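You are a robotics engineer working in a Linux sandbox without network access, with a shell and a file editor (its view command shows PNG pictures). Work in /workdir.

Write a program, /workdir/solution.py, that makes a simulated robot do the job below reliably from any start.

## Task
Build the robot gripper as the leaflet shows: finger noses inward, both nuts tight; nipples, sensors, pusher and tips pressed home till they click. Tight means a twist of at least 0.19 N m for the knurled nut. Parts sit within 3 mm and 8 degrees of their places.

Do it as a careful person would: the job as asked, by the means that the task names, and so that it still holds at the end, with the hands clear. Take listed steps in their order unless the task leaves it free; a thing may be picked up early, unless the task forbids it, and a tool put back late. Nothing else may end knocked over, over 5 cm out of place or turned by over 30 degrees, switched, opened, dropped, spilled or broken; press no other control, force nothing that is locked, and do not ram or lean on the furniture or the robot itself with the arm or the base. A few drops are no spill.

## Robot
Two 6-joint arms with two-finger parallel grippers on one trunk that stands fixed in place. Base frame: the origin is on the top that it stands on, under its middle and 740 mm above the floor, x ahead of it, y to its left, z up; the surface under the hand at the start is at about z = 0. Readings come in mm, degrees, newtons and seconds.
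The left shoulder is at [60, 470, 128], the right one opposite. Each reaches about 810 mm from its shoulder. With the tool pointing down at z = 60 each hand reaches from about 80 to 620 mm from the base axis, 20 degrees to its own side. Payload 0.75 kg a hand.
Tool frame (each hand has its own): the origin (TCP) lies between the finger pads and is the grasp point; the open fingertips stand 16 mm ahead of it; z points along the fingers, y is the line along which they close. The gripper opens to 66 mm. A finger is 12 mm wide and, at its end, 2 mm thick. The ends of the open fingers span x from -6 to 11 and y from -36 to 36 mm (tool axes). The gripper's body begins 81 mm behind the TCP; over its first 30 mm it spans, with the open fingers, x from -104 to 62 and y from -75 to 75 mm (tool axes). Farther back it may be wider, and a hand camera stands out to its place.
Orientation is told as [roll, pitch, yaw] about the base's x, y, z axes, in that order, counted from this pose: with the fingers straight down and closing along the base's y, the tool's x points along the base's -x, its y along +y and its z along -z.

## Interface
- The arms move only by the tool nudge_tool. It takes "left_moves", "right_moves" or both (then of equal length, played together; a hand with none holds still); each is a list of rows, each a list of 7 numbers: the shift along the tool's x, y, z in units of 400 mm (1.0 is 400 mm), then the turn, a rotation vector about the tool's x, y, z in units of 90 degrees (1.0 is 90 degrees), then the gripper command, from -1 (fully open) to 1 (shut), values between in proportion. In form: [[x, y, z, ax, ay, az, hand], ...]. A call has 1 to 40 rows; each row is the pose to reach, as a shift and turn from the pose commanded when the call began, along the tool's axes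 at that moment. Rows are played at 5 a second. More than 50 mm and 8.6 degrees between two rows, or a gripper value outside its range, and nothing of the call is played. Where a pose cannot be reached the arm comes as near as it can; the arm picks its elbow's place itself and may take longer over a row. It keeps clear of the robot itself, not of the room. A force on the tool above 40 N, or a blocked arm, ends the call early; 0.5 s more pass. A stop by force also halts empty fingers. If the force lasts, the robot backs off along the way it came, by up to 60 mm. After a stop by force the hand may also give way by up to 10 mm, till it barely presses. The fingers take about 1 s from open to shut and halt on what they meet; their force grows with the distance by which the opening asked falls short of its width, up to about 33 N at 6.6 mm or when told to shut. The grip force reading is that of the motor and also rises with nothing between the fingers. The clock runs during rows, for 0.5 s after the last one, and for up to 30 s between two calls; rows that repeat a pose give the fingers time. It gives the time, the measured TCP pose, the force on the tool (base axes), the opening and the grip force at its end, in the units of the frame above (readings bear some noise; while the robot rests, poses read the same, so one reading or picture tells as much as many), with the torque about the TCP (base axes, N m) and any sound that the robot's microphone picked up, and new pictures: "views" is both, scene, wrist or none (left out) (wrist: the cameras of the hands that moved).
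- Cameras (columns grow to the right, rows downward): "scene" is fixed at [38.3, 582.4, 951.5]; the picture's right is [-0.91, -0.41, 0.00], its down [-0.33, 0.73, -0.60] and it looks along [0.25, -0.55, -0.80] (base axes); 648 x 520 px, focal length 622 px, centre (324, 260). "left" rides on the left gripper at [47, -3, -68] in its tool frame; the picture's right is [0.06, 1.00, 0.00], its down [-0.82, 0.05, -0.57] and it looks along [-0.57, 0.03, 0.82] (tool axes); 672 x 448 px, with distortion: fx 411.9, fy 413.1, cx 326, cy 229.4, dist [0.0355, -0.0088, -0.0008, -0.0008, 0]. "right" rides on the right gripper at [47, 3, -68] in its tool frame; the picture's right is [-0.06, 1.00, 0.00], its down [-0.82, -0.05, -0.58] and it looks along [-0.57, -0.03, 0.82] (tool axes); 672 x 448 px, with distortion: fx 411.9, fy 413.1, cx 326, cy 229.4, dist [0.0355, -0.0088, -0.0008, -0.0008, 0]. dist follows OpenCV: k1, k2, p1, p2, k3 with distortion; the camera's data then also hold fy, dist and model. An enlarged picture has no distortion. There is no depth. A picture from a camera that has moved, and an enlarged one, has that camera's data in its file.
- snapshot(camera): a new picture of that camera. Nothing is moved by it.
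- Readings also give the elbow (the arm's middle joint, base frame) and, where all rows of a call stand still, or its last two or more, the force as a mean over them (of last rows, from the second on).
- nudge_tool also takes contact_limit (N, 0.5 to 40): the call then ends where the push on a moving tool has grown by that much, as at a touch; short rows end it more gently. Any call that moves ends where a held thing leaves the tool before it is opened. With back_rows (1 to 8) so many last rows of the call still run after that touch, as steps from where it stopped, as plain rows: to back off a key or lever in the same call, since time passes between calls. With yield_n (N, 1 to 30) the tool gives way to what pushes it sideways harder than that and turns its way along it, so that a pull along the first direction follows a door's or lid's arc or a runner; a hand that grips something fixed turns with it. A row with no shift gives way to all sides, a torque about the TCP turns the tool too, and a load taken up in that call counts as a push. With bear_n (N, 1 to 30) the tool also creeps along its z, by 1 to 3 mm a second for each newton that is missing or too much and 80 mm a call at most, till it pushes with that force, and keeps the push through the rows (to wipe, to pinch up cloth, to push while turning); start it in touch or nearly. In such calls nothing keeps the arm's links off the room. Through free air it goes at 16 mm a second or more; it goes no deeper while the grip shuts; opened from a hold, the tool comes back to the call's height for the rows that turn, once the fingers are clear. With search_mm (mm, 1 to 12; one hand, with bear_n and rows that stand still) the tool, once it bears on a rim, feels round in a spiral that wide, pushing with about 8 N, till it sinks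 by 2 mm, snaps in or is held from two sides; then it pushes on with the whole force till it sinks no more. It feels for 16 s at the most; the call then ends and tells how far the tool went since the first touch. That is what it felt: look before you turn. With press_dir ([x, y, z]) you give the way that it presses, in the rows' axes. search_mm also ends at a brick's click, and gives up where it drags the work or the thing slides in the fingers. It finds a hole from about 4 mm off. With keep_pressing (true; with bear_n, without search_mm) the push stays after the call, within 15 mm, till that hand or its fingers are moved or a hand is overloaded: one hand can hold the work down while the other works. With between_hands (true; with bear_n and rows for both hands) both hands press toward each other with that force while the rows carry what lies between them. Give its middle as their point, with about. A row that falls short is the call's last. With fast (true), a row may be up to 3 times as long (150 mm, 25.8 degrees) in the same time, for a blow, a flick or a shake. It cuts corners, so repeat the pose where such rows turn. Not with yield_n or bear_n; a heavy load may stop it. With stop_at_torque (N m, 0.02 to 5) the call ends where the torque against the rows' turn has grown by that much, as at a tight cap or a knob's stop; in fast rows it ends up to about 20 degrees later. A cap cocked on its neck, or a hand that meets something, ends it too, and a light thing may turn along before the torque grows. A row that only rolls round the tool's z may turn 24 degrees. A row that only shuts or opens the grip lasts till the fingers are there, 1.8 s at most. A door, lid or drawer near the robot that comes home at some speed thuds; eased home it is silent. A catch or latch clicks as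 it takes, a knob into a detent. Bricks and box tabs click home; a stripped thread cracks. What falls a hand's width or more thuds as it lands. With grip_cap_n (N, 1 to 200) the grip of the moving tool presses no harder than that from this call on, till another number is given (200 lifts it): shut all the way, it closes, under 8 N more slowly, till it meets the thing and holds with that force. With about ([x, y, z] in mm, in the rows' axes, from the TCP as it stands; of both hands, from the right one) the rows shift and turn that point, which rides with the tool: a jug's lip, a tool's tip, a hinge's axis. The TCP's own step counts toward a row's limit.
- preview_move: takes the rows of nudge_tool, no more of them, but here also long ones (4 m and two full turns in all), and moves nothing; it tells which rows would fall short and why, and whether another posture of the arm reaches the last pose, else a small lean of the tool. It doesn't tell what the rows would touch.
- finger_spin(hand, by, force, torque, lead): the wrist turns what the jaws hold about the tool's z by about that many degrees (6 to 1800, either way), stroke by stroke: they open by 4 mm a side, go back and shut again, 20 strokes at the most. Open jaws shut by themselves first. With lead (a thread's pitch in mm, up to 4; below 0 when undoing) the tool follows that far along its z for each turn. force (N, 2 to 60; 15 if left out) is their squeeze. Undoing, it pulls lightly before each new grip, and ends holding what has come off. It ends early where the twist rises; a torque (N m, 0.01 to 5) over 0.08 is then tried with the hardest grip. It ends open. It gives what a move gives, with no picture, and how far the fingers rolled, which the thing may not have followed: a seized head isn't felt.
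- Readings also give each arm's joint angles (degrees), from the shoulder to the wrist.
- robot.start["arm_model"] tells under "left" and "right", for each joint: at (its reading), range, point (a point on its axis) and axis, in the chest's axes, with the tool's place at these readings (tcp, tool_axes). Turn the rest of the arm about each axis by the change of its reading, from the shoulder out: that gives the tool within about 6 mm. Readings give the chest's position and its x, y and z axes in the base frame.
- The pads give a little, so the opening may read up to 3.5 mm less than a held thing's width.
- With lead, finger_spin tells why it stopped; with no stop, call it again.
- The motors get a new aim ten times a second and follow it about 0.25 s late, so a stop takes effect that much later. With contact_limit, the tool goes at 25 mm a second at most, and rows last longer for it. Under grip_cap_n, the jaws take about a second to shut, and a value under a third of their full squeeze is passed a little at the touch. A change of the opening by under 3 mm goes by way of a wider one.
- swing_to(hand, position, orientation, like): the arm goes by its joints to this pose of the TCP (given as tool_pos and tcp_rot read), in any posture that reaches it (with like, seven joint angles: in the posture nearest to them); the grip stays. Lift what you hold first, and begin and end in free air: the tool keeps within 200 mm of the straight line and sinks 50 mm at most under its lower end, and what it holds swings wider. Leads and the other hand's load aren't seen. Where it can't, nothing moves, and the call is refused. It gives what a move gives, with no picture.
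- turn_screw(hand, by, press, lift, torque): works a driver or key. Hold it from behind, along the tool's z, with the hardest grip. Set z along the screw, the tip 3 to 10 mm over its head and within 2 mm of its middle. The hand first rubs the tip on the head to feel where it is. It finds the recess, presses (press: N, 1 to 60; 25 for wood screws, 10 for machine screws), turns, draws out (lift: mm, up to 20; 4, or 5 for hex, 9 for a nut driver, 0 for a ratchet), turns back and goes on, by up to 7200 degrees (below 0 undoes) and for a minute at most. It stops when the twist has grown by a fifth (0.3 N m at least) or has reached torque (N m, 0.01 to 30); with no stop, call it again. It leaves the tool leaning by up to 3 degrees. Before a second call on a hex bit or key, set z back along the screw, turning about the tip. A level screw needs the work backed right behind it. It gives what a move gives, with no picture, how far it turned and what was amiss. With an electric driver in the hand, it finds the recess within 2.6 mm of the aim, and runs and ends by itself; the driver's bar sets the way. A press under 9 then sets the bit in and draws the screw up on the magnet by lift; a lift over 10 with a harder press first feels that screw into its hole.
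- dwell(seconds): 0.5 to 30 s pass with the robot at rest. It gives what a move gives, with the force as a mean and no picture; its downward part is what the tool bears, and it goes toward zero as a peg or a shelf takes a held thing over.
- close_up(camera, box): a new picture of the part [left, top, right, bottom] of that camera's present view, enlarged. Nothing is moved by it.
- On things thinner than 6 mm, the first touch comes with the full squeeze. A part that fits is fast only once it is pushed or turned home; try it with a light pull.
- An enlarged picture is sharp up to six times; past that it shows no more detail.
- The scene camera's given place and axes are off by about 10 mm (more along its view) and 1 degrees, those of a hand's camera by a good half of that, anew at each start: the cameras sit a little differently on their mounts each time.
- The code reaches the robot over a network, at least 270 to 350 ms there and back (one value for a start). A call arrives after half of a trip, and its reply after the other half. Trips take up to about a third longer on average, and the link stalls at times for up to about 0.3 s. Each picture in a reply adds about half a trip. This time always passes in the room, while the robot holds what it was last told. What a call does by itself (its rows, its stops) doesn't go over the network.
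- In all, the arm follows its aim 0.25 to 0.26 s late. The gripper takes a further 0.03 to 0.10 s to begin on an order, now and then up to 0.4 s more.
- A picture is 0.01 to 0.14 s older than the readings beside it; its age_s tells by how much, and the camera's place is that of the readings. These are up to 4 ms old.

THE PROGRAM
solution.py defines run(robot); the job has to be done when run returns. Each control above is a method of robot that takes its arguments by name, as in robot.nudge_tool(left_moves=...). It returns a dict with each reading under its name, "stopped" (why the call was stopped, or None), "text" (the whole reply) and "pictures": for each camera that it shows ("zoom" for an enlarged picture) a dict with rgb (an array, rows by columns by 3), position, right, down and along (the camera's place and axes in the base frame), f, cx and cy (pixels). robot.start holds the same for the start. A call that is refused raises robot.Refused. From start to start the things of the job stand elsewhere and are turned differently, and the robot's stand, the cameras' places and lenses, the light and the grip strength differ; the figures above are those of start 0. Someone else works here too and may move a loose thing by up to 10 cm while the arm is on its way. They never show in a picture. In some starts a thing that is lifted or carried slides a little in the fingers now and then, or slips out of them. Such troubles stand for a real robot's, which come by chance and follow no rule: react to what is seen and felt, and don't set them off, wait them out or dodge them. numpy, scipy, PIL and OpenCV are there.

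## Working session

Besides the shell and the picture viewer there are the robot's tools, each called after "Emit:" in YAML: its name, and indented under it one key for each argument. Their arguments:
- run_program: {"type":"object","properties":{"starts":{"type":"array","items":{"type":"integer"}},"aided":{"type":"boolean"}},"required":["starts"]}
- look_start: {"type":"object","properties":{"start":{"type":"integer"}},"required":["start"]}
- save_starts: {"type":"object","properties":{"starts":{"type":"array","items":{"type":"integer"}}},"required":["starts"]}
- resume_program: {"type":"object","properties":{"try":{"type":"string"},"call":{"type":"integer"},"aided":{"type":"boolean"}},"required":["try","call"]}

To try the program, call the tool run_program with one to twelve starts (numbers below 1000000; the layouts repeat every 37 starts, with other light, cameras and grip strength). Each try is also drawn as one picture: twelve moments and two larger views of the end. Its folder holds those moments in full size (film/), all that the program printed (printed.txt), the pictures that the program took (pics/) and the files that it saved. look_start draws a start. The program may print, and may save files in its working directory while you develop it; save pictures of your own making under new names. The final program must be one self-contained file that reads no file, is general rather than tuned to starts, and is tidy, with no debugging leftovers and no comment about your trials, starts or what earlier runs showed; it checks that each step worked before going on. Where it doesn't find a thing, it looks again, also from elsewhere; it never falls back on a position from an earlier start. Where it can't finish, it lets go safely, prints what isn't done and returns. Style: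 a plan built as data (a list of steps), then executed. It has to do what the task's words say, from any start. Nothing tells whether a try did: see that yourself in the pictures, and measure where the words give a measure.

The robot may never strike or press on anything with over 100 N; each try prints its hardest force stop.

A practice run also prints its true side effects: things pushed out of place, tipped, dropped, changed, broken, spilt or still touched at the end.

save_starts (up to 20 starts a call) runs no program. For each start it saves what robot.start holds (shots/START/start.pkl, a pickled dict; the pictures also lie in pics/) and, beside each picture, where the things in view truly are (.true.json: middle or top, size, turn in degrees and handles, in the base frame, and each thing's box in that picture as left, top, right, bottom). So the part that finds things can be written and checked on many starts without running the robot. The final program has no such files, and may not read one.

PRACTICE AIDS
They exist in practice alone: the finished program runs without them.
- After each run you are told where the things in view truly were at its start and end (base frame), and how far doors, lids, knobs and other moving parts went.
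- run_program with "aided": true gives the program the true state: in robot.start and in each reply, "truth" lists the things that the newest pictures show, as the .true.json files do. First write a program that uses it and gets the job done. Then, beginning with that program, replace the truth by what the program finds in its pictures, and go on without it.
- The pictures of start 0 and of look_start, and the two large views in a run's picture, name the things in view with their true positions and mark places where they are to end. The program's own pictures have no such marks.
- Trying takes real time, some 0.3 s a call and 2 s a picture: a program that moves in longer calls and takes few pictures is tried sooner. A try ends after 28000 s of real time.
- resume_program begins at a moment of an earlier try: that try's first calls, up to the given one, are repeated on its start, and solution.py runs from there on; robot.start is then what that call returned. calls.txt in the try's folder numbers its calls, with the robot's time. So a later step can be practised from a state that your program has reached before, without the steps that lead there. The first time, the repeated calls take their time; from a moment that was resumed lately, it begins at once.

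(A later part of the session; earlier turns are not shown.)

View /tmp/a.png

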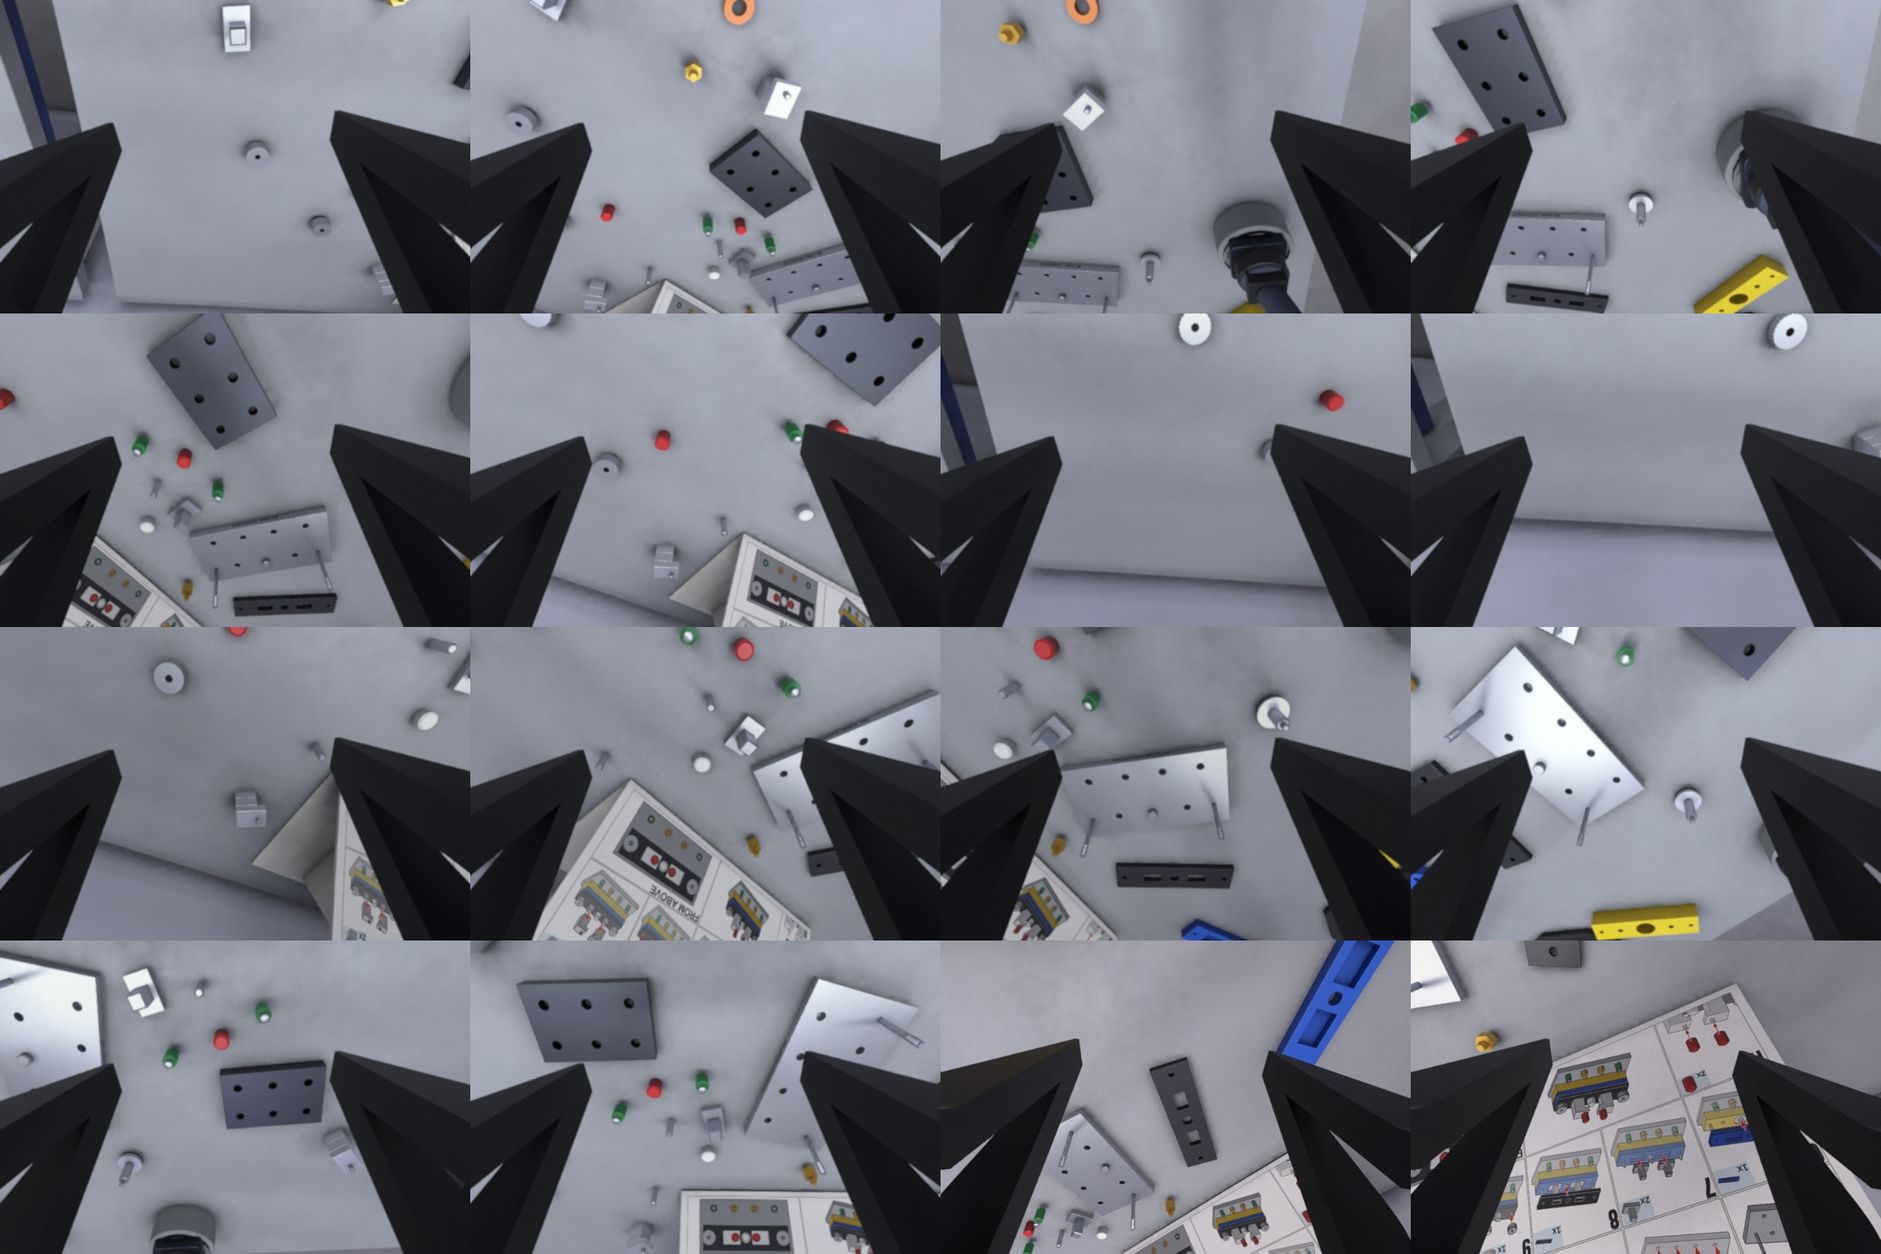

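```bash
cd /workdir && ls -la . src && cat src/a_geom.py
```

```text
.:
total 84
drwxr-xr-x  7 agent agent  4096 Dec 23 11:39 .
drwxr-xr-x 22 root  root   4096 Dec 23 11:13 ..
-rw-r--r--  1 agent agent   733 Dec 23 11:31 an1.py
-rw-r--r--  1 agent agent  2043 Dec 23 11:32 an2.py
-rw-r--r--  1 agent agent  3309 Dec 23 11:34 an3.py
-rw-r--r--  1 agent agent  1613 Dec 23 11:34 an4.py
-rw-r--r--  1 agent agent   960 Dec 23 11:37 an5.py
-rw-r--r--  1 agent agent  1523 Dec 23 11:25 dev.py
-rw-r--r--  1 agent agent   582 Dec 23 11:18 mont.py
drwxr-xr-x  2 agent agent  4096 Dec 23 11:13 pics
drwxr-xr-x 16 agent agent  4096 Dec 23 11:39 runs
-rw-r--r--  1 agent agent   840 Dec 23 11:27 sf2.py
-rw-r--r--  1 agent agent  6059 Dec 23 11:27 shapefit.py
drwxr-xr-x 22 agent agent  4096 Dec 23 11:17 shots
-rw-r--r--  1 agent agent 11886 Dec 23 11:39 solution.py
drwxr-xr-x  2 agent agent  4096 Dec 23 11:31 src
drwxr-xr-x  3 agent agent  4096 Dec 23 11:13 start0

src:
total 44
drwxr-xr-x 2 agent agent 4096 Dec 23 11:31 .
drwxr-xr-x 7 agent agent 4096 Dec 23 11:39 ..
-rw-r--r-- 1 agent agent 7462 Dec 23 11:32 a_geom.py
-rw-r--r-- 1 agent agent 2542 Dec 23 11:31 b_parts.py
-rw-r--r-- 1 agent agent 9564 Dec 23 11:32 c_view.py
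-rw-r--r-- 1 agent agent 2778 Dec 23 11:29 d_kin.py
-rw-r--r-- 1 agent agent  594 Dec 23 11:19 x0.py
-rw-r--r-- 1 agent agent  927 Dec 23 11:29 x1.py
"""Builds the robot gripper of the leaflet with two soft arms and their hand cameras.

Lengths are in mm and angles in degrees; poses are 4 x 4 matrices.
"""
import itertools
from dataclasses import dataclass, field
from functools import cached_property

import cv2
import numpy as np
from scipy.spatial import ConvexHull
from scipy.spatial.transform import Rotation

# ---------------------------------------------------------------- geometry

UP = np.array([0.0, 0.0, 1.0])
RAD = np.pi / 180


def turn(vector):
    """Rotation matrix of a rotation vector."""
    return cv2.Rodrigues(np.asarray(vector, float) * RAD)[0]


def turn_vector(matrix):
    return Rotation.from_matrix(matrix[:3, :3]).as_rotvec(degrees=True)


def pose(position=(0, 0, 0), rotation=None):
    result = np.eye(4)
    result[:3, 3] = position
    if rotation is not None:
        result[:3, :3] = rotation
    return result


def flat_pose(x, y, z=0.0, yaw=0.0):
    return pose((x, y, z), turn((0, 0, yaw)))


def inverse(frame):
    return pose(-frame[:3, :3].T @ frame[:3, 3], frame[:3, :3].T)


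def apply(frame, points):
    return np.asarray(points, float) @ frame[:3, :3].T + frame[:3, 3]


def shifted(frame, shift):
    return pose(frame[:3, 3] + shift, frame[:3, :3])


def nudged(frame, twist):
    """The frame after a shift and a turn along its own axes."""
    return frame @ pose(twist[:3], turn(twist[3:]))


def twist_between(first, second):
    step = inverse(first) @ second
    return np.r_[step[:3, 3], turn_vector(step)]


def yaw_of(frame):
    return np.degrees(np.arctan2(frame[1, 0] - frame[0, 1], frame[0, 0] + frame[1, 1]))


def lean_of(frame):
    return np.degrees(np.arccos(np.clip(frame[2, 2], -1, 1)))


def wrap(angle, period=360.0):
    return (angle + period / 2) % period - period / 2


def length(vectors):
    return np.linalg.norm(vectors, axis=-1)


def unit(vectors):
    return vectors / np.maximum(length(vectors), 1e-9)[..., None]


def turn_onto(first, second):
    """The smallest rotation that takes one direction to another."""
    axis = np.cross(first, second)
    if length(axis) < 1e-9:
        axis = np.cross(first, (0.6, 0.8, 0.01))
    return turn(unit(axis) * np.degrees(np.arccos(np.clip(np.dot(first, second), -1, 1))))


# ---------------------------------------------------------------- shapes

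def polygon(radius, corners, x=0.0, y=0.0):
    angles = np.arange(corners) * 2 * np.pi / corners
    return np.c_[x + radius * np.cos(angles), y + radius * np.sin(angles)]


def rectangle(size_x, size_y, x=0.0, y=0.0):
    return np.array([(1, 1), (-1, 1), (-1, -1), (1, -1)]) * (size_x / 2, size_y / 2) + (x, y)


def at_height(outline, z):
    return np.c_[outline, np.full(len(outline), float(z))]


class Shape:
    """Convex solids, and the edges of them that a camera can see."""

    FACES = 14

    def __init__(self):
        self.solids, self.lines, self.circles, self.cones = [], [], [], []
        self.planes = np.zeros((0, self.FACES, 4))
        self.corners = np.zeros((0, 3))
        self._creases = {}

    def solid(self, corners):
        planes = np.unique(ConvexHull(corners).equations.round(4), axis=0)
        self.planes = np.r_[self.planes, np.resize(planes, (1, self.FACES, 4))]
        self.solids.append(corners)
        self.corners = np.r_[self.corners, corners]
        self.middle = (self.corners.min(0) + self.corners.max(0)) / 2
        self.radius = length(self.corners - self.middle).max()
        return self

    def loop(self, outline, z):
        corners = at_height(outline, z)
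        self.lines += zip(corners, np.roll(corners, 1, 0))
        return self

    def prism(self, outline, low, high, top=None):
        top = outline if top is None else top
        self.lines += zip(at_height(outline, low), at_height(top, high))
        if top is outline:
            self.loop(outline, low)
        return self.loop(top, high).solid(np.r_[at_height(outline, low), at_height(top, high)])

    def lathe(self, profile, x=0.0, y=0.0):
        """A turned body, from its (radius, height) pairs."""
        self.circles += [(x, y, z, r) for r, z in profile]
        for (r0, z0), (r1, z1) in zip(profile, profile[1:]):
            if z1 > z0:
                self.cones.append((x, y, r0, z0, r1, z1))
                self.solid(np.r_[at_height(polygon(r0, 12, x, y), z0),
                                 at_height(polygon(r1, 12, x, y), z1)])
        return self

    def holes(self, radius, z, places):
        self.circles += [(x, y, z, radius) for x, y in places]
        return self

    def hides(self, points, eye, grow=-0.12):
        """Which of the points this shape hides from the eye (both in its own frame)."""
        hidden = np.zeros(len(points), bool)
        rays = unit(points - eye)
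        near = length(np.cross(rays, self.middle - eye)) < self.radius + abs(grow) + 1
        if near.any():
            normals = self.planes[..., :3].reshape(-1, 3).astype(np.float32)
            offsets = (self.planes[..., 3].ravel() - grow).astype(np.float32)
            shape = (-1,) + self.planes.shape[:2]
            start = (points[near].astype(np.float32) @ normals.T + offsets).reshape(shape)
            slope = (normals @ eye.astype(np.float32) + offsets).reshape(shape) - start
            crossing = -start / np.where(abs(slope) < 1e-6, np.float32(1e-6), slope)
            inward = slope <= -1e-6
            enter = np.where(inward, crossing, 0).max(2).clip(0)
            leave = np.where(inward, 1, crossing).min(2).clip(None, 1)
            hidden[near] = (enter < leave).any(1)
        return hidden

    @staticmethod
    def _along(lines, spacing):
        rows = [np.zeros((0, 6))]
        for start, end in lines:
            count = int(round(length(end - start) / spacing))
            if count:
                share = (np.arange(count)[:, None] + 0.5) / count
                rows.append(np.c_[start + share * (end - start),
                                  np.tile(unit(end - start), (count, 1))])
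        return np.concatenate(rows)

    def creases(self, spacing):
        if spacing not in self._creases:
            rows = [self._along(self.lines, spacing)]
            for x, y, z, radius in self.circles:
                ring = polygon(1, max(6, int(2 * np.pi * radius / spacing)))
                rows.append(np.c_[at_height(ring * radius + (x, y), z),
                                  at_height(ring[:, ::-1] * (-1, 1), 0)])
            self._creases[spacing] = np.concatenate(rows)
        return self._creases[spacing]

    def edges(self, eye, spacing):
        """Points on the edges and outlines that show from the eye, and their directions."""
        spacing = 2 ** (round(2 * np.log2(spacing)) / 2)
        outlines = []
        for x, y, r0, z0, r1, z1 in self.cones:
            reach = np.hypot(eye[0] - x, eye[1] - y)
            radius = r0 + (r1 - r0) * (eye[2] - z0) / (z1 - z0)
            if abs(radius) < reach:
                for side in (-1, 1):
                    angle = np.arctan2(eye[1] - y, eye[0] - x) + side * np.arccos(radius / reach)
                    c, s = np.cos(angle), np.sin(angle)
                    outlines.append((np.array([x + r0 * c, y + r0 * s, z0]),
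                                     np.array([x + r1 * c, y + r1 * s, z1])))
        rows = np.r_[self.creases(spacing), self._along(outlines, spacing)]
        rows = rows[~self.hides(rows[:, :3], eye)]
        return rows[:, :3], rows[:, 3:]
```

```bash
cd /workdir && cat src/b_parts.py src/c_view.py
```

```text
# ---------------------------------------------------------------- the parts

STUD_X, DOWEL_X, SLIDE_X, STACK_Y, PORT_Y = 74, 42, 33, 22, -32
FLANGE_TOP, HOUSING_TOP, GUIDE_TOP, COVER_TOP, STUD_TOP = 14, 38, 52, 61, 74
FINGER_PIN_X = 12.3


def pair(x, y=0):
    return [(-x, y), (x, y)]


def flange_shape():
    shape = Shape().prism(rectangle(184, 100), 0.2, FLANGE_TOP - 0.2)
    shape.holes(4.15, FLANGE_TOP - 0.2, pair(21, PORT_Y) + pair(63, PORT_Y) + pair(DOWEL_X, STACK_Y))
    for x, y in pair(STUD_X, STACK_Y):
        shape.lathe([(2.9, FLANGE_TOP), (2.9, STUD_TOP - 1.2), (1.8, STUD_TOP)], x, y)
    return shape.lathe([(6, FLANGE_TOP), (6, 20.8), (4.9, 21.9)], 0, STACK_Y)


def plate_shape(height, bore, window=None):
    shape = Shape().prism(rectangle(172, 46), 0, height)
    shape.holes(3.55, height, pair(STUD_X)).holes(bore, height, [(0, 0)])
    if window is None:
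        return shape.holes(4.4, height, pair(DOWEL_X))
    for x, y in pair(SLIDE_X):
        shape.loop(rectangle(*window, x, y), height)
    return shape


def finger_shape():
    shape = Shape().prism(rectangle(24, 24), 0, 30.3).loop(rectangle(24, 24), 15.5)
    shape.prism(rectangle(32.7, 24, 4.35), 30.3, 39.9)
    return shape.lathe([(3, 40), (3, 47), (2, 48)], FINGER_PIN_X)


SHAPES = {
    "flange": flange_shape(),
    "rack": Shape().prism(rectangle(106, 70), 0, 16).holes(
        4.3, 16, list(itertools.product((-36, 0, 36), (-18, 18)))),
    "housing": plate_shape(24, 15.9),
    "guide": plate_shape(14, 7.05, (39.7, 25.6)),
    "cover": plate_shape(8.7, 7.05, (26, 16.2)),
    "sensor": Shape().lathe([(4, 1), (4, 10), (7, 10), (7, 27), (6, 28), (4, 28), (4, 35), (3, 36)]),
    "nipple": Shape().lathe([(3.95, 1), (3.95, 10)]).prism(polygon(8.6, 6), 10, 22).lathe(
        [(3.5, 22), (3.5, 26), (4.6, 26), (3.2, 33)]),
    "ring": Shape().lathe([(13, 0), (13, 10)]).holes(6.5, 10, [(0, 0)]),
    "pin": Shape().lathe([(4, 0.8), (4, 28.5), (2.55, 30)]),
    "piston": Shape().lathe([(15.5, 0.3), (15.5, 2.7), (15.5, 5.8), (15.5, 11), (6, 11), (6, 38.5),
                             (4.7, 39.9), (3, 39.9), (3, 47), (2, 48)]),
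    "slide": Shape().prism(rectangle(38, 24), 0, 8.7).prism(rectangle(14.1, 14.1), 8.7, 34.4).prism(
        rectangle(14.1, 14.1), 34.4, 35.9, rectangle(11.1, 11.1)),
    "pusher": Shape().lathe([(9, 0), (9, 12.9), (7, 14.9)]),
    "nut": Shape().lathe([(7, 0), (7, 6), (13, 6), (13, 18)]).holes(3.25, 18, [(0, 0)]),
    "finger": finger_shape(),
    "tip": Shape().lathe([(8, 0), (8, 18.1), (6, 20.1)]),
}


# ---------------------------------------------------------------- pictures

class Picture:
    """One picture with its lens; all points are in the camera's frame."""

    def __init__(self, data):
        self.focal = np.array([data["f"], data.get("fy", data["f"])], float)
        self.centre = np.array([data["cx"], data["cy"]], float) - 0.5
        self.dist = np.array(data.get("dist", np.zeros(5)), float)
        self.rgb = np.asarray(data["rgb"])
        self.size = np.array(self.rgb.shape[1::-1])
        self.smooth = cv2.GaussianBlur(self.rgb.astype(np.float32), (0, 0), 0.7)
        steps = length(self.smooth[::3, 2:] - self.smooth[::3, :-2]) / 2
        self.grain = float(np.median(steps)) + 0.35
        self.blocked = np.zeros(self.rgb.shape[:2], bool)
        self._ridges = {}

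    def _bend(self, flat):
        k1, k2, p1, p2 = self.dist[:4]
        x, y = flat[..., 0], flat[..., 1]
        r2 = np.minimum(x * x + y * y, 1.5)
        radial = k1 * r2 + k2 * r2 * r2
        return np.stack([x * radial + 2 * p1 * x * y + p2 * (r2 + 2 * x * x),
                         y * radial + 2 * p2 * x * y + p1 * (r2 + 2 * y * y)], -1)

    def project(self, points):
        flat = points[..., :2] / np.maximum(points[..., 2:], 1.0)
        return (flat + self._bend(flat.clip(-1.2, 1.2))) * self.focal + self.centre

    def rays(self, pixels):
        bent = (np.asarray(pixels, float) - self.centre) / self.focal
        flat = bent - self._bend(bent - self._bend(bent))
        return np.concatenate([flat, np.ones(flat.shape[:-1] + (1,))], -1)

    def shows(self, pixels, margin=3):
        inside = ((pixels >= margin) & (pixels <= self.size - 1 - margin)).all(-1)
        cells = np.clip(pixels.round().astype(int), 0, self.size - 1)
        return inside & ~self.blocked[cells[..., 1], cells[..., 0]]

    def sample(self, pixels, image=None):
        pixels = pixels.astype(np.float32)
        return cv2.remap(self.smooth if image is None else image, pixels[..., 0], pixels[..., 1],
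                         cv2.INTER_LINEAR, borderMode=cv2.BORDER_REPLICATE)

    def outline(self, shape, frame, others=(), gap=4.0):
        """The shape's visible edge points (own frame), their pixels and their normals there."""
        distance = max(length(apply(frame, shape.middle)), 60)
        points, ways = shape.edges(inverse(frame)[:3, 3], gap * distance / self.focal[0])
        seen = apply(frame, points)
        pixels = self.project(seen)
        along = self.project(seen + 0.1 * ways @ frame[:3, :3].T) - pixels
        keep = self.shows(pixels) & (seen[:, 2] > 15)
        keep &= length(along) > 0.02 * self.focal[0] / np.maximum(seen[:, 2], 15)
        for other, other_frame in others:
            if keep.any():
                back = inverse(other_frame)
                keep[keep] = ~other.hides(apply(back, seen[keep]), back[:3, 3])
        return points[keep], pixels[keep], unit(along[keep])[:, ::-1] * (1, -1)

    def find_edges(self, pixels, normals, reach):
        """For each pixel: how far along its normal the likeliest edge lies, and how clear it is."""
        if not len(pixels):
            return np.zeros(0), np.zeros(0)
        steps = np.arange(-np.ceil(reach) - 2, np.ceil(reach) + 2.1, 0.5)
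        line = pixels[:, None] + steps[:, None] * normals[:, None]
        aside = normals[:, None, ::-1] * (1.3, -1.3)
        profile = (self.sample(line - aside) + self.sample(line) + self.sample(line + aside)) / 3
        slope = length(profile[:, 4:] - profile[:, :-4] + profile[:, 3:-1] - profile[:, 1:-3]) / 3
        before, middle, after, steps = slope[:, :-2], slope[:, 1:-1], slope[:, 2:], steps[3:-3]
        clear = np.maximum(middle / self.grain - 1.0, 0)
        clear = np.where((middle >= before) & (middle > after), clear / (clear + 2.0), 0)
        best = (clear * np.exp(-(steps / reach) ** 2)).argmax(1)
        pick = np.arange(len(pixels)), best
        bend = np.minimum(before[pick] - 2 * middle[pick] + after[pick], -1e-6)
        fine = np.clip(0.25 * (before[pick] - after[pick]) / bend, -0.3, 0.3)
        return steps[best] + fine, clear[pick]

    @cached_property
    def gradient(self):
        """How sharp an edge each pixel lies on (in grains), and the angle of its normal."""
        dx = cv2.Sobel(self.smooth, -1, 1, 0, scale=1 / 8)
        dy = cv2.Sobel(self.smooth, -1, 0, 1, scale=1 / 8)
        dx, dy = (d - 0.8 * cv2.GaussianBlur(d, (0, 0), 4) for d in (dx, dy))
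        even = cv2.GaussianBlur((dx * dx - dy * dy).sum(2), (0, 0), 0.8)
        odd = cv2.GaussianBlur(2 * (dx * dy).sum(2), (0, 0), 0.8)
        return np.hypot(even, odd) ** 0.5 / self.grain, np.arctan2(odd, even) / 2

    def ridges(self, scale):
        """For eight directions, a shrunken map of where an edge of that direction is near."""
        if scale not in self._ridges:
            strength, angle = self.gradient
            clear = np.maximum(strength - 0.8, 0) * ~self.blocked
            clear = clear / (clear + 1.0)
            maps = []
            for index in range(8):
                layer = clear * np.maximum(np.cos(2 * angle - np.float32(index * np.pi / 4)), 0) ** 2
                layer = cv2.GaussianBlur(layer, (0, 0), 0.7)
                layer = cv2.dilate(layer, np.ones((2 * scale - 1,) * 2))[::scale, ::scale]
                maps.append(cv2.GaussianBlur(layer, (0, 0), 0.7))
            maps = np.array(maps)
            self._ridges[scale] = maps - 0.5 * np.roll(maps, 4, 0)
        return self._ridges[scale]

    def likely_shifts(self, shape, frame, radius, scale=1, others=(), count=3):
        """The best (score, pixel shift) pairs for laying the shape's edges on the picture's."""
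        _, pixels, normals = self.outline(shape, frame, others, 2.0 + scale)
        if len(pixels) < 8:
            return []
        skip = len(pixels) // 250 + 1
        pixels, normals = pixels[::skip], normals[::skip]
        span = int(min(radius, 200) / scale) + 1
        cells = (pixels / scale).round().astype(int)
        low, high = cells.min(0) - span, cells.max(0) + span + 1
        maps = self.ridges(scale)
        window = np.zeros((8, *(high - low)[::-1]), np.float32)
        part = maps[:, max(low[1], 0):high[1], max(low[0], 0):high[0]]
        left, top = np.maximum(-low, 0)
        window[:, top:top + part.shape[1], left:left + part.shape[2]] = part
        layers = (np.arctan2(normals[:, 1], normals[:, 0]) * 8 / np.pi).round().astype(int) % 8
        side = 2 * span + 1
        score = sum(window[layer, y:y + side, x:x + side]
                    for layer, (x, y) in zip(layers, cells - span - low)) / len(cells)
        rows, columns = np.nonzero(score >= cv2.dilate(score, np.ones((5, 5))))
        order = np.argsort(-score[rows, columns])[:count]
        return [(float(score[rows[i], columns[i]]), scale * (np.array([columns[i], rows[i]]) - span))
                for i in order]

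    def swung(self, frame, point, shift):
        """The frame turned about the camera so that its point moves by so many pixels."""
        seen = apply(frame, point)
        pixel = self.project(seen).clip(0, self.size)
        return pose(rotation=turn_onto(unit(self.rays(pixel)), unit(self.rays(pixel + shift)))) @ frame

    def match(self, shape, frame, reach, others=(), gap=4.0):
        points, pixels, normals = self.outline(shape, frame, others, gap)
        offsets, clear = self.find_edges(pixels, normals, reach)
        return Match(self, points, pixels + offsets[:, None] * normals, normals, clear)

    def fit(self, shape, frame, slack, reaches=(6, 4, 2.5, 1.5), others=(), anchor=None, gap=4.0):
        """Lays the shape on the picture's edges; slack: how far each of six ways may give."""
        anchor = frame if anchor is None else anchor
        hold = np.diag(1 / np.asarray(slack, float) ** 2)
        for reach in reaches:
            match = self.match(shape, frame, reach, others, gap)
            if len(match.points) < 6:
                break
            for _ in range(3):
                stiffness, pull = match.equations(frame, reach)
                frame = nudged(frame, np.linalg.solve(
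                    stiffness + hold, pull - hold @ twist_between(anchor, frame)))
        return frame, self.match(shape, frame, 1.5, others, gap)


@dataclass
class Match:
    """Edge points of a shape, each paired with an edge of the picture."""
    picture: Picture
    points: np.ndarray
    found: np.ndarray
    normals: np.ndarray
    clear: np.ndarray

    def errors(self, frame):
        pixels = self.picture.project(apply(frame, self.points))
        return ((self.found - pixels) * self.normals).sum(1)

    def equations(self, frame, reach):
        """Normal equations for a twist of the shape along its own axes."""
        seen = apply(frame, self.points)
        across = self.normals * self.picture.focal / seen[:, 2:]
        push = np.c_[across, -(across * seen[:, :2]).sum(1) / seen[:, 2]] @ frame[:3, :3]
        slopes = np.c_[push, np.cross(self.points, push) * RAD]
        errors = self.errors(frame)
        spread = 0.2 + 0.25 * reach
        weights = self.clear / (1 + (errors / spread) ** 2) ** 1.5 / (1.5 * spread) ** 2
        return slopes.T @ (slopes * weights[:, None]), slopes.T @ (weights * errors)

    def quality(self, frame):
        """The share of the expected edges that the picture bears out."""
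        if len(self.points) < 6:
            return 0.0
        near = np.exp(-0.5 * (self.errors(frame) / 0.9) ** 2)
        return float(np.mean(np.minimum(self.clear / 0.35, 1) * near))
```

```bash
cd /workdir && cat src/d_kin.py src/x0.py src/x1.py dev.py mont.py
```

```text
# ---------------------------------------------------------------- arm kinematics

TOOL_DOWN = np.diag([-1.0, 1.0, -1.0])
UPPER_ARM = np.array([59.55, 0.0, 300.0])
FOREARM = 300.0
HAND = 199.7
JOINT_AXES = np.array([(0, 0, 1), (0, 1, 0), (0, 1, 0), (0, 0, 1), (0, 1, 0), (0, 0, 1)], float)
LINKS = np.array([(0, 0, 0), UPPER_ARM, (0, 0, FOREARM), (0, 0, 0), (0, 0, 0), (0, 0, HAND)])
JOINT_LOW = np.array([-150, -90, 22, -100, 12, -171])
JOINT_HIGH = np.array([150, 67, 168, 100, 122, 171])


def tool_rotation(yaw, lean=0.0):
    """The tool pointing down, its camera looking along yaw, its fingers leaning that way."""
    return turn((0, 0, yaw)) @ turn((0, -lean, 0)) @ TOOL_DOWN


class Chain:
    """The six joints of one arm."""

    def __init__(self, shoulder):
        self.shoulder = np.asarray(shoulder, float)

    def walk(self, joints):
        """The tool's pose, and a point on each joint's axis with that axis."""
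        rotation, point, points, axes = np.eye(3), self.shoulder, [], []
        for angle, axis, link in zip(joints, JOINT_AXES, LINKS):
            points.append(point)
            axes.append(rotation @ axis)
            rotation = rotation @ turn(axis * angle)
            point = point + rotation @ link
        return pose(point, rotation), np.array(points), np.array(axes)

    def tool(self, joints):
        return self.walk(joints)[0]

    def levers(self, joints):
        """Each joint's torque (N m) for a force of one newton on the tool, by base axis."""
        tool, points, axes = self.walk(joints)
        return np.cross(axes, tool[:3, 3] - points) / 1000

    def joints(self, tool):
        """The elbow-up posture for a pose; beyond reach, the arm stretched toward it."""
        wrist = tool[:3, 3] - HAND * tool[:3, 2] - self.shoulder
        upper, bend = length(UPPER_ARM), np.arctan2(UPPER_ARM[0], UPPER_ARM[2])
        elbow = np.arccos(np.clip((wrist @ wrist - upper ** 2 - FOREARM ** 2)
                                  / (2 * upper * FOREARM), -1, 1))
        lift = (np.arctan2(length(wrist[:2]), wrist[2])
                - np.arctan2(FOREARM * np.sin(elbow), upper + FOREARM * np.cos(elbow)))
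        arm = np.degrees([np.arctan2(wrist[1], wrist[0]), lift - bend, elbow + bend])
        rest = turn((0, -arm[1] - arm[2], 0)) @ turn((0, 0, -arm[0])) @ tool[:3, :3]
        return np.r_[arm, np.degrees([np.arctan2(rest[1, 2], rest[0, 2]),
                                      np.arccos(np.clip(rest[2, 2], -1, 1)),
                                      np.arctan2(rest[2, 1], -rest[2, 0])])]

    def margin(self, tool):
        """How many degrees the tightest joint has to spare at this pose."""
        joints = self.joints(tool)
        return min((joints - JOINT_LOW).min(), (JOINT_HIGH - joints).min())

import numpy as np, time, pickle
from PIL import Image
from scipy.spatial.transform import Rotation as Rot
R0=np.diag([-1.,1,-1])
def Rm(rpy): return Rot.from_euler('xyz',rpy,degrees=True).as_matrix()@R0
def rpy(R): return Rot.from_matrix(R@R0.T).as_euler('xyz',degrees=True)
def proj(p,X):
    d=np.array(X)-p['position']; z=d@p['along']
    return np.array([p['cx']+p['f']*(d@p['right'])/z,p['cy']+p['f']*(d@p['down'])/z]),z
def brief(r,h):
    return ' '.join(f"{k}={r[h+'_'+k]}" for k in ('tool_pos','tcp_rot','wrist_force','opening','joint angles'))+f" t={r['clock']} stop={r['stopped']}"
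import pickle,time
class A:
    def __init__(s,robot,h):
        s.robot=robot;s.h=h;s.ch=Chain([60,470 if h=='left' else -470,128]);s.log=[];s.g=-1
    def rec(s,r,rows=None):
        s.r=r; s.log.append(dict(cmd=s.cmd.copy(),rows=rows,r={k:v for k,v in r.items() if k!='text'})); return r
    def swing(s,T):
        r=s.robot.swing_to(hand=s.h,position=T[:3,3].tolist(),orientation=Rotation.from_matrix(T[:3,:3]@TOOL_DOWN).as_euler('xyz',degrees=True).tolist()); s.cmd=T; return s.rec(r)
    def play(s,Ts,**k):
        rows=[(twist_between(s.cmd,T)/[400,400,400,90,90,90]).tolist()+[s.g] for T in Ts]
        r=s.robot.nudge_tool(**{s.h+'_moves':rows},**k); s.cmd=Ts[-1]; return s.rec(r,Ts)
    def go(s,T,**k):
        q0=s.ch.joints(s.cmd);q1=s.ch.joints(T);t=twist_between(s.cmd,T)
        n=int(max(length(t[:3])/35,length(t[3:])/7))+1
        return s.play([s.ch.tool(q0+(q1-q0)*(i+1)/n) for i in range(n)]+[T]*2,**k)
import json,glob,pickle,os,sys
from PIL import Image
for f in sorted(glob.glob('/workdir/src/[a-w]_*.py')): exec(compile(open(f).read(),f,'exec'))
from mont import mont
np.set_printoptions(precision=2,suppress=True,linewidth=170)
def load(png):
    png=glob.glob(png)[0]
    d=json.load(open(png[:-4]+'.json')); d['rgb']=np.array(Image.open(png).convert('RGB'))
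    return d
def campose(d):
    M=np.array([d['right'],d['down'],d['along']]).T
    u,s,v=np.linalg.svd(M)
    return pose(d['position'],u@v)
def truth(png):
    return json.load(open(glob.glob(png)[0][:-4]+'.true.json'))['things']
def draw(pic,items,scale=1,crop=False,size=None):
    im=cv2.resize(pic.rgb,None,fx=scale,fy=scale,interpolation=cv2.INTER_CUBIC).copy(); allp=[]
    for it in items:
        sh,T=it[:2]
        m=pic.match(sh,T,1.5,[o[:2] for o in items if o is not it])
        px=pic.project(apply(T,m.points)); e=m.errors(T); allp+=list(px)
        for p,ee,c in zip(px,e,m.clear):
            col=(0,255,0) if abs(ee)<0.8 and c>0.2 else (255,0,0)
            cv2.circle(im,tuple((((p+.5)*scale-.5)*16).astype(int)),12,col,-1,cv2.LINE_AA,4)
        if len(it)>2 and len(px): cv2.putText(im,it[2],tuple((px.min(0)*scale).astype(int)),0,0.4,(255,255,0),1)
    if crop and allp:
        a=np.array(allp)*scale; lo=np.maximum(a.min(0)-20,0).astype(int); hi=(a.max(0)+20).astype(int)
        im=im[lo[1]:hi[1],lo[0]:hi[0]]
    if size:
        k=size/max(im.shape[:2]); im=cv2.resize(im,None,fx=k,fy=k,interpolation=cv2.INTER_AREA)
    return im
import sys
from PIL import Image
def mont(files,out,cols=3,scale=1.0):
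    ims=[Image.open(f).convert('RGB') if isinstance(f,str) else Image.fromarray(f) for f in files]
    w=max(i.width for i in ims);h=max(i.height for i in ims)
    rows=(len(ims)+cols-1)//cols
    W=Image.new('RGB',(w*min(cols,len(ims)),h*rows))
    for i,im in enumerate(ims): W.paste(im,(w*(i%cols),h*(i//cols)))
    if scale!=1: W=W.resize((int(W.width*scale),int(W.height*scale)),Image.LANCZOS)
    W.save(out)
if __name__=='__main__':
    mont(sys.argv[4:],sys.argv[1],int(sys.argv[2]),float(sys.argv[3]))
```

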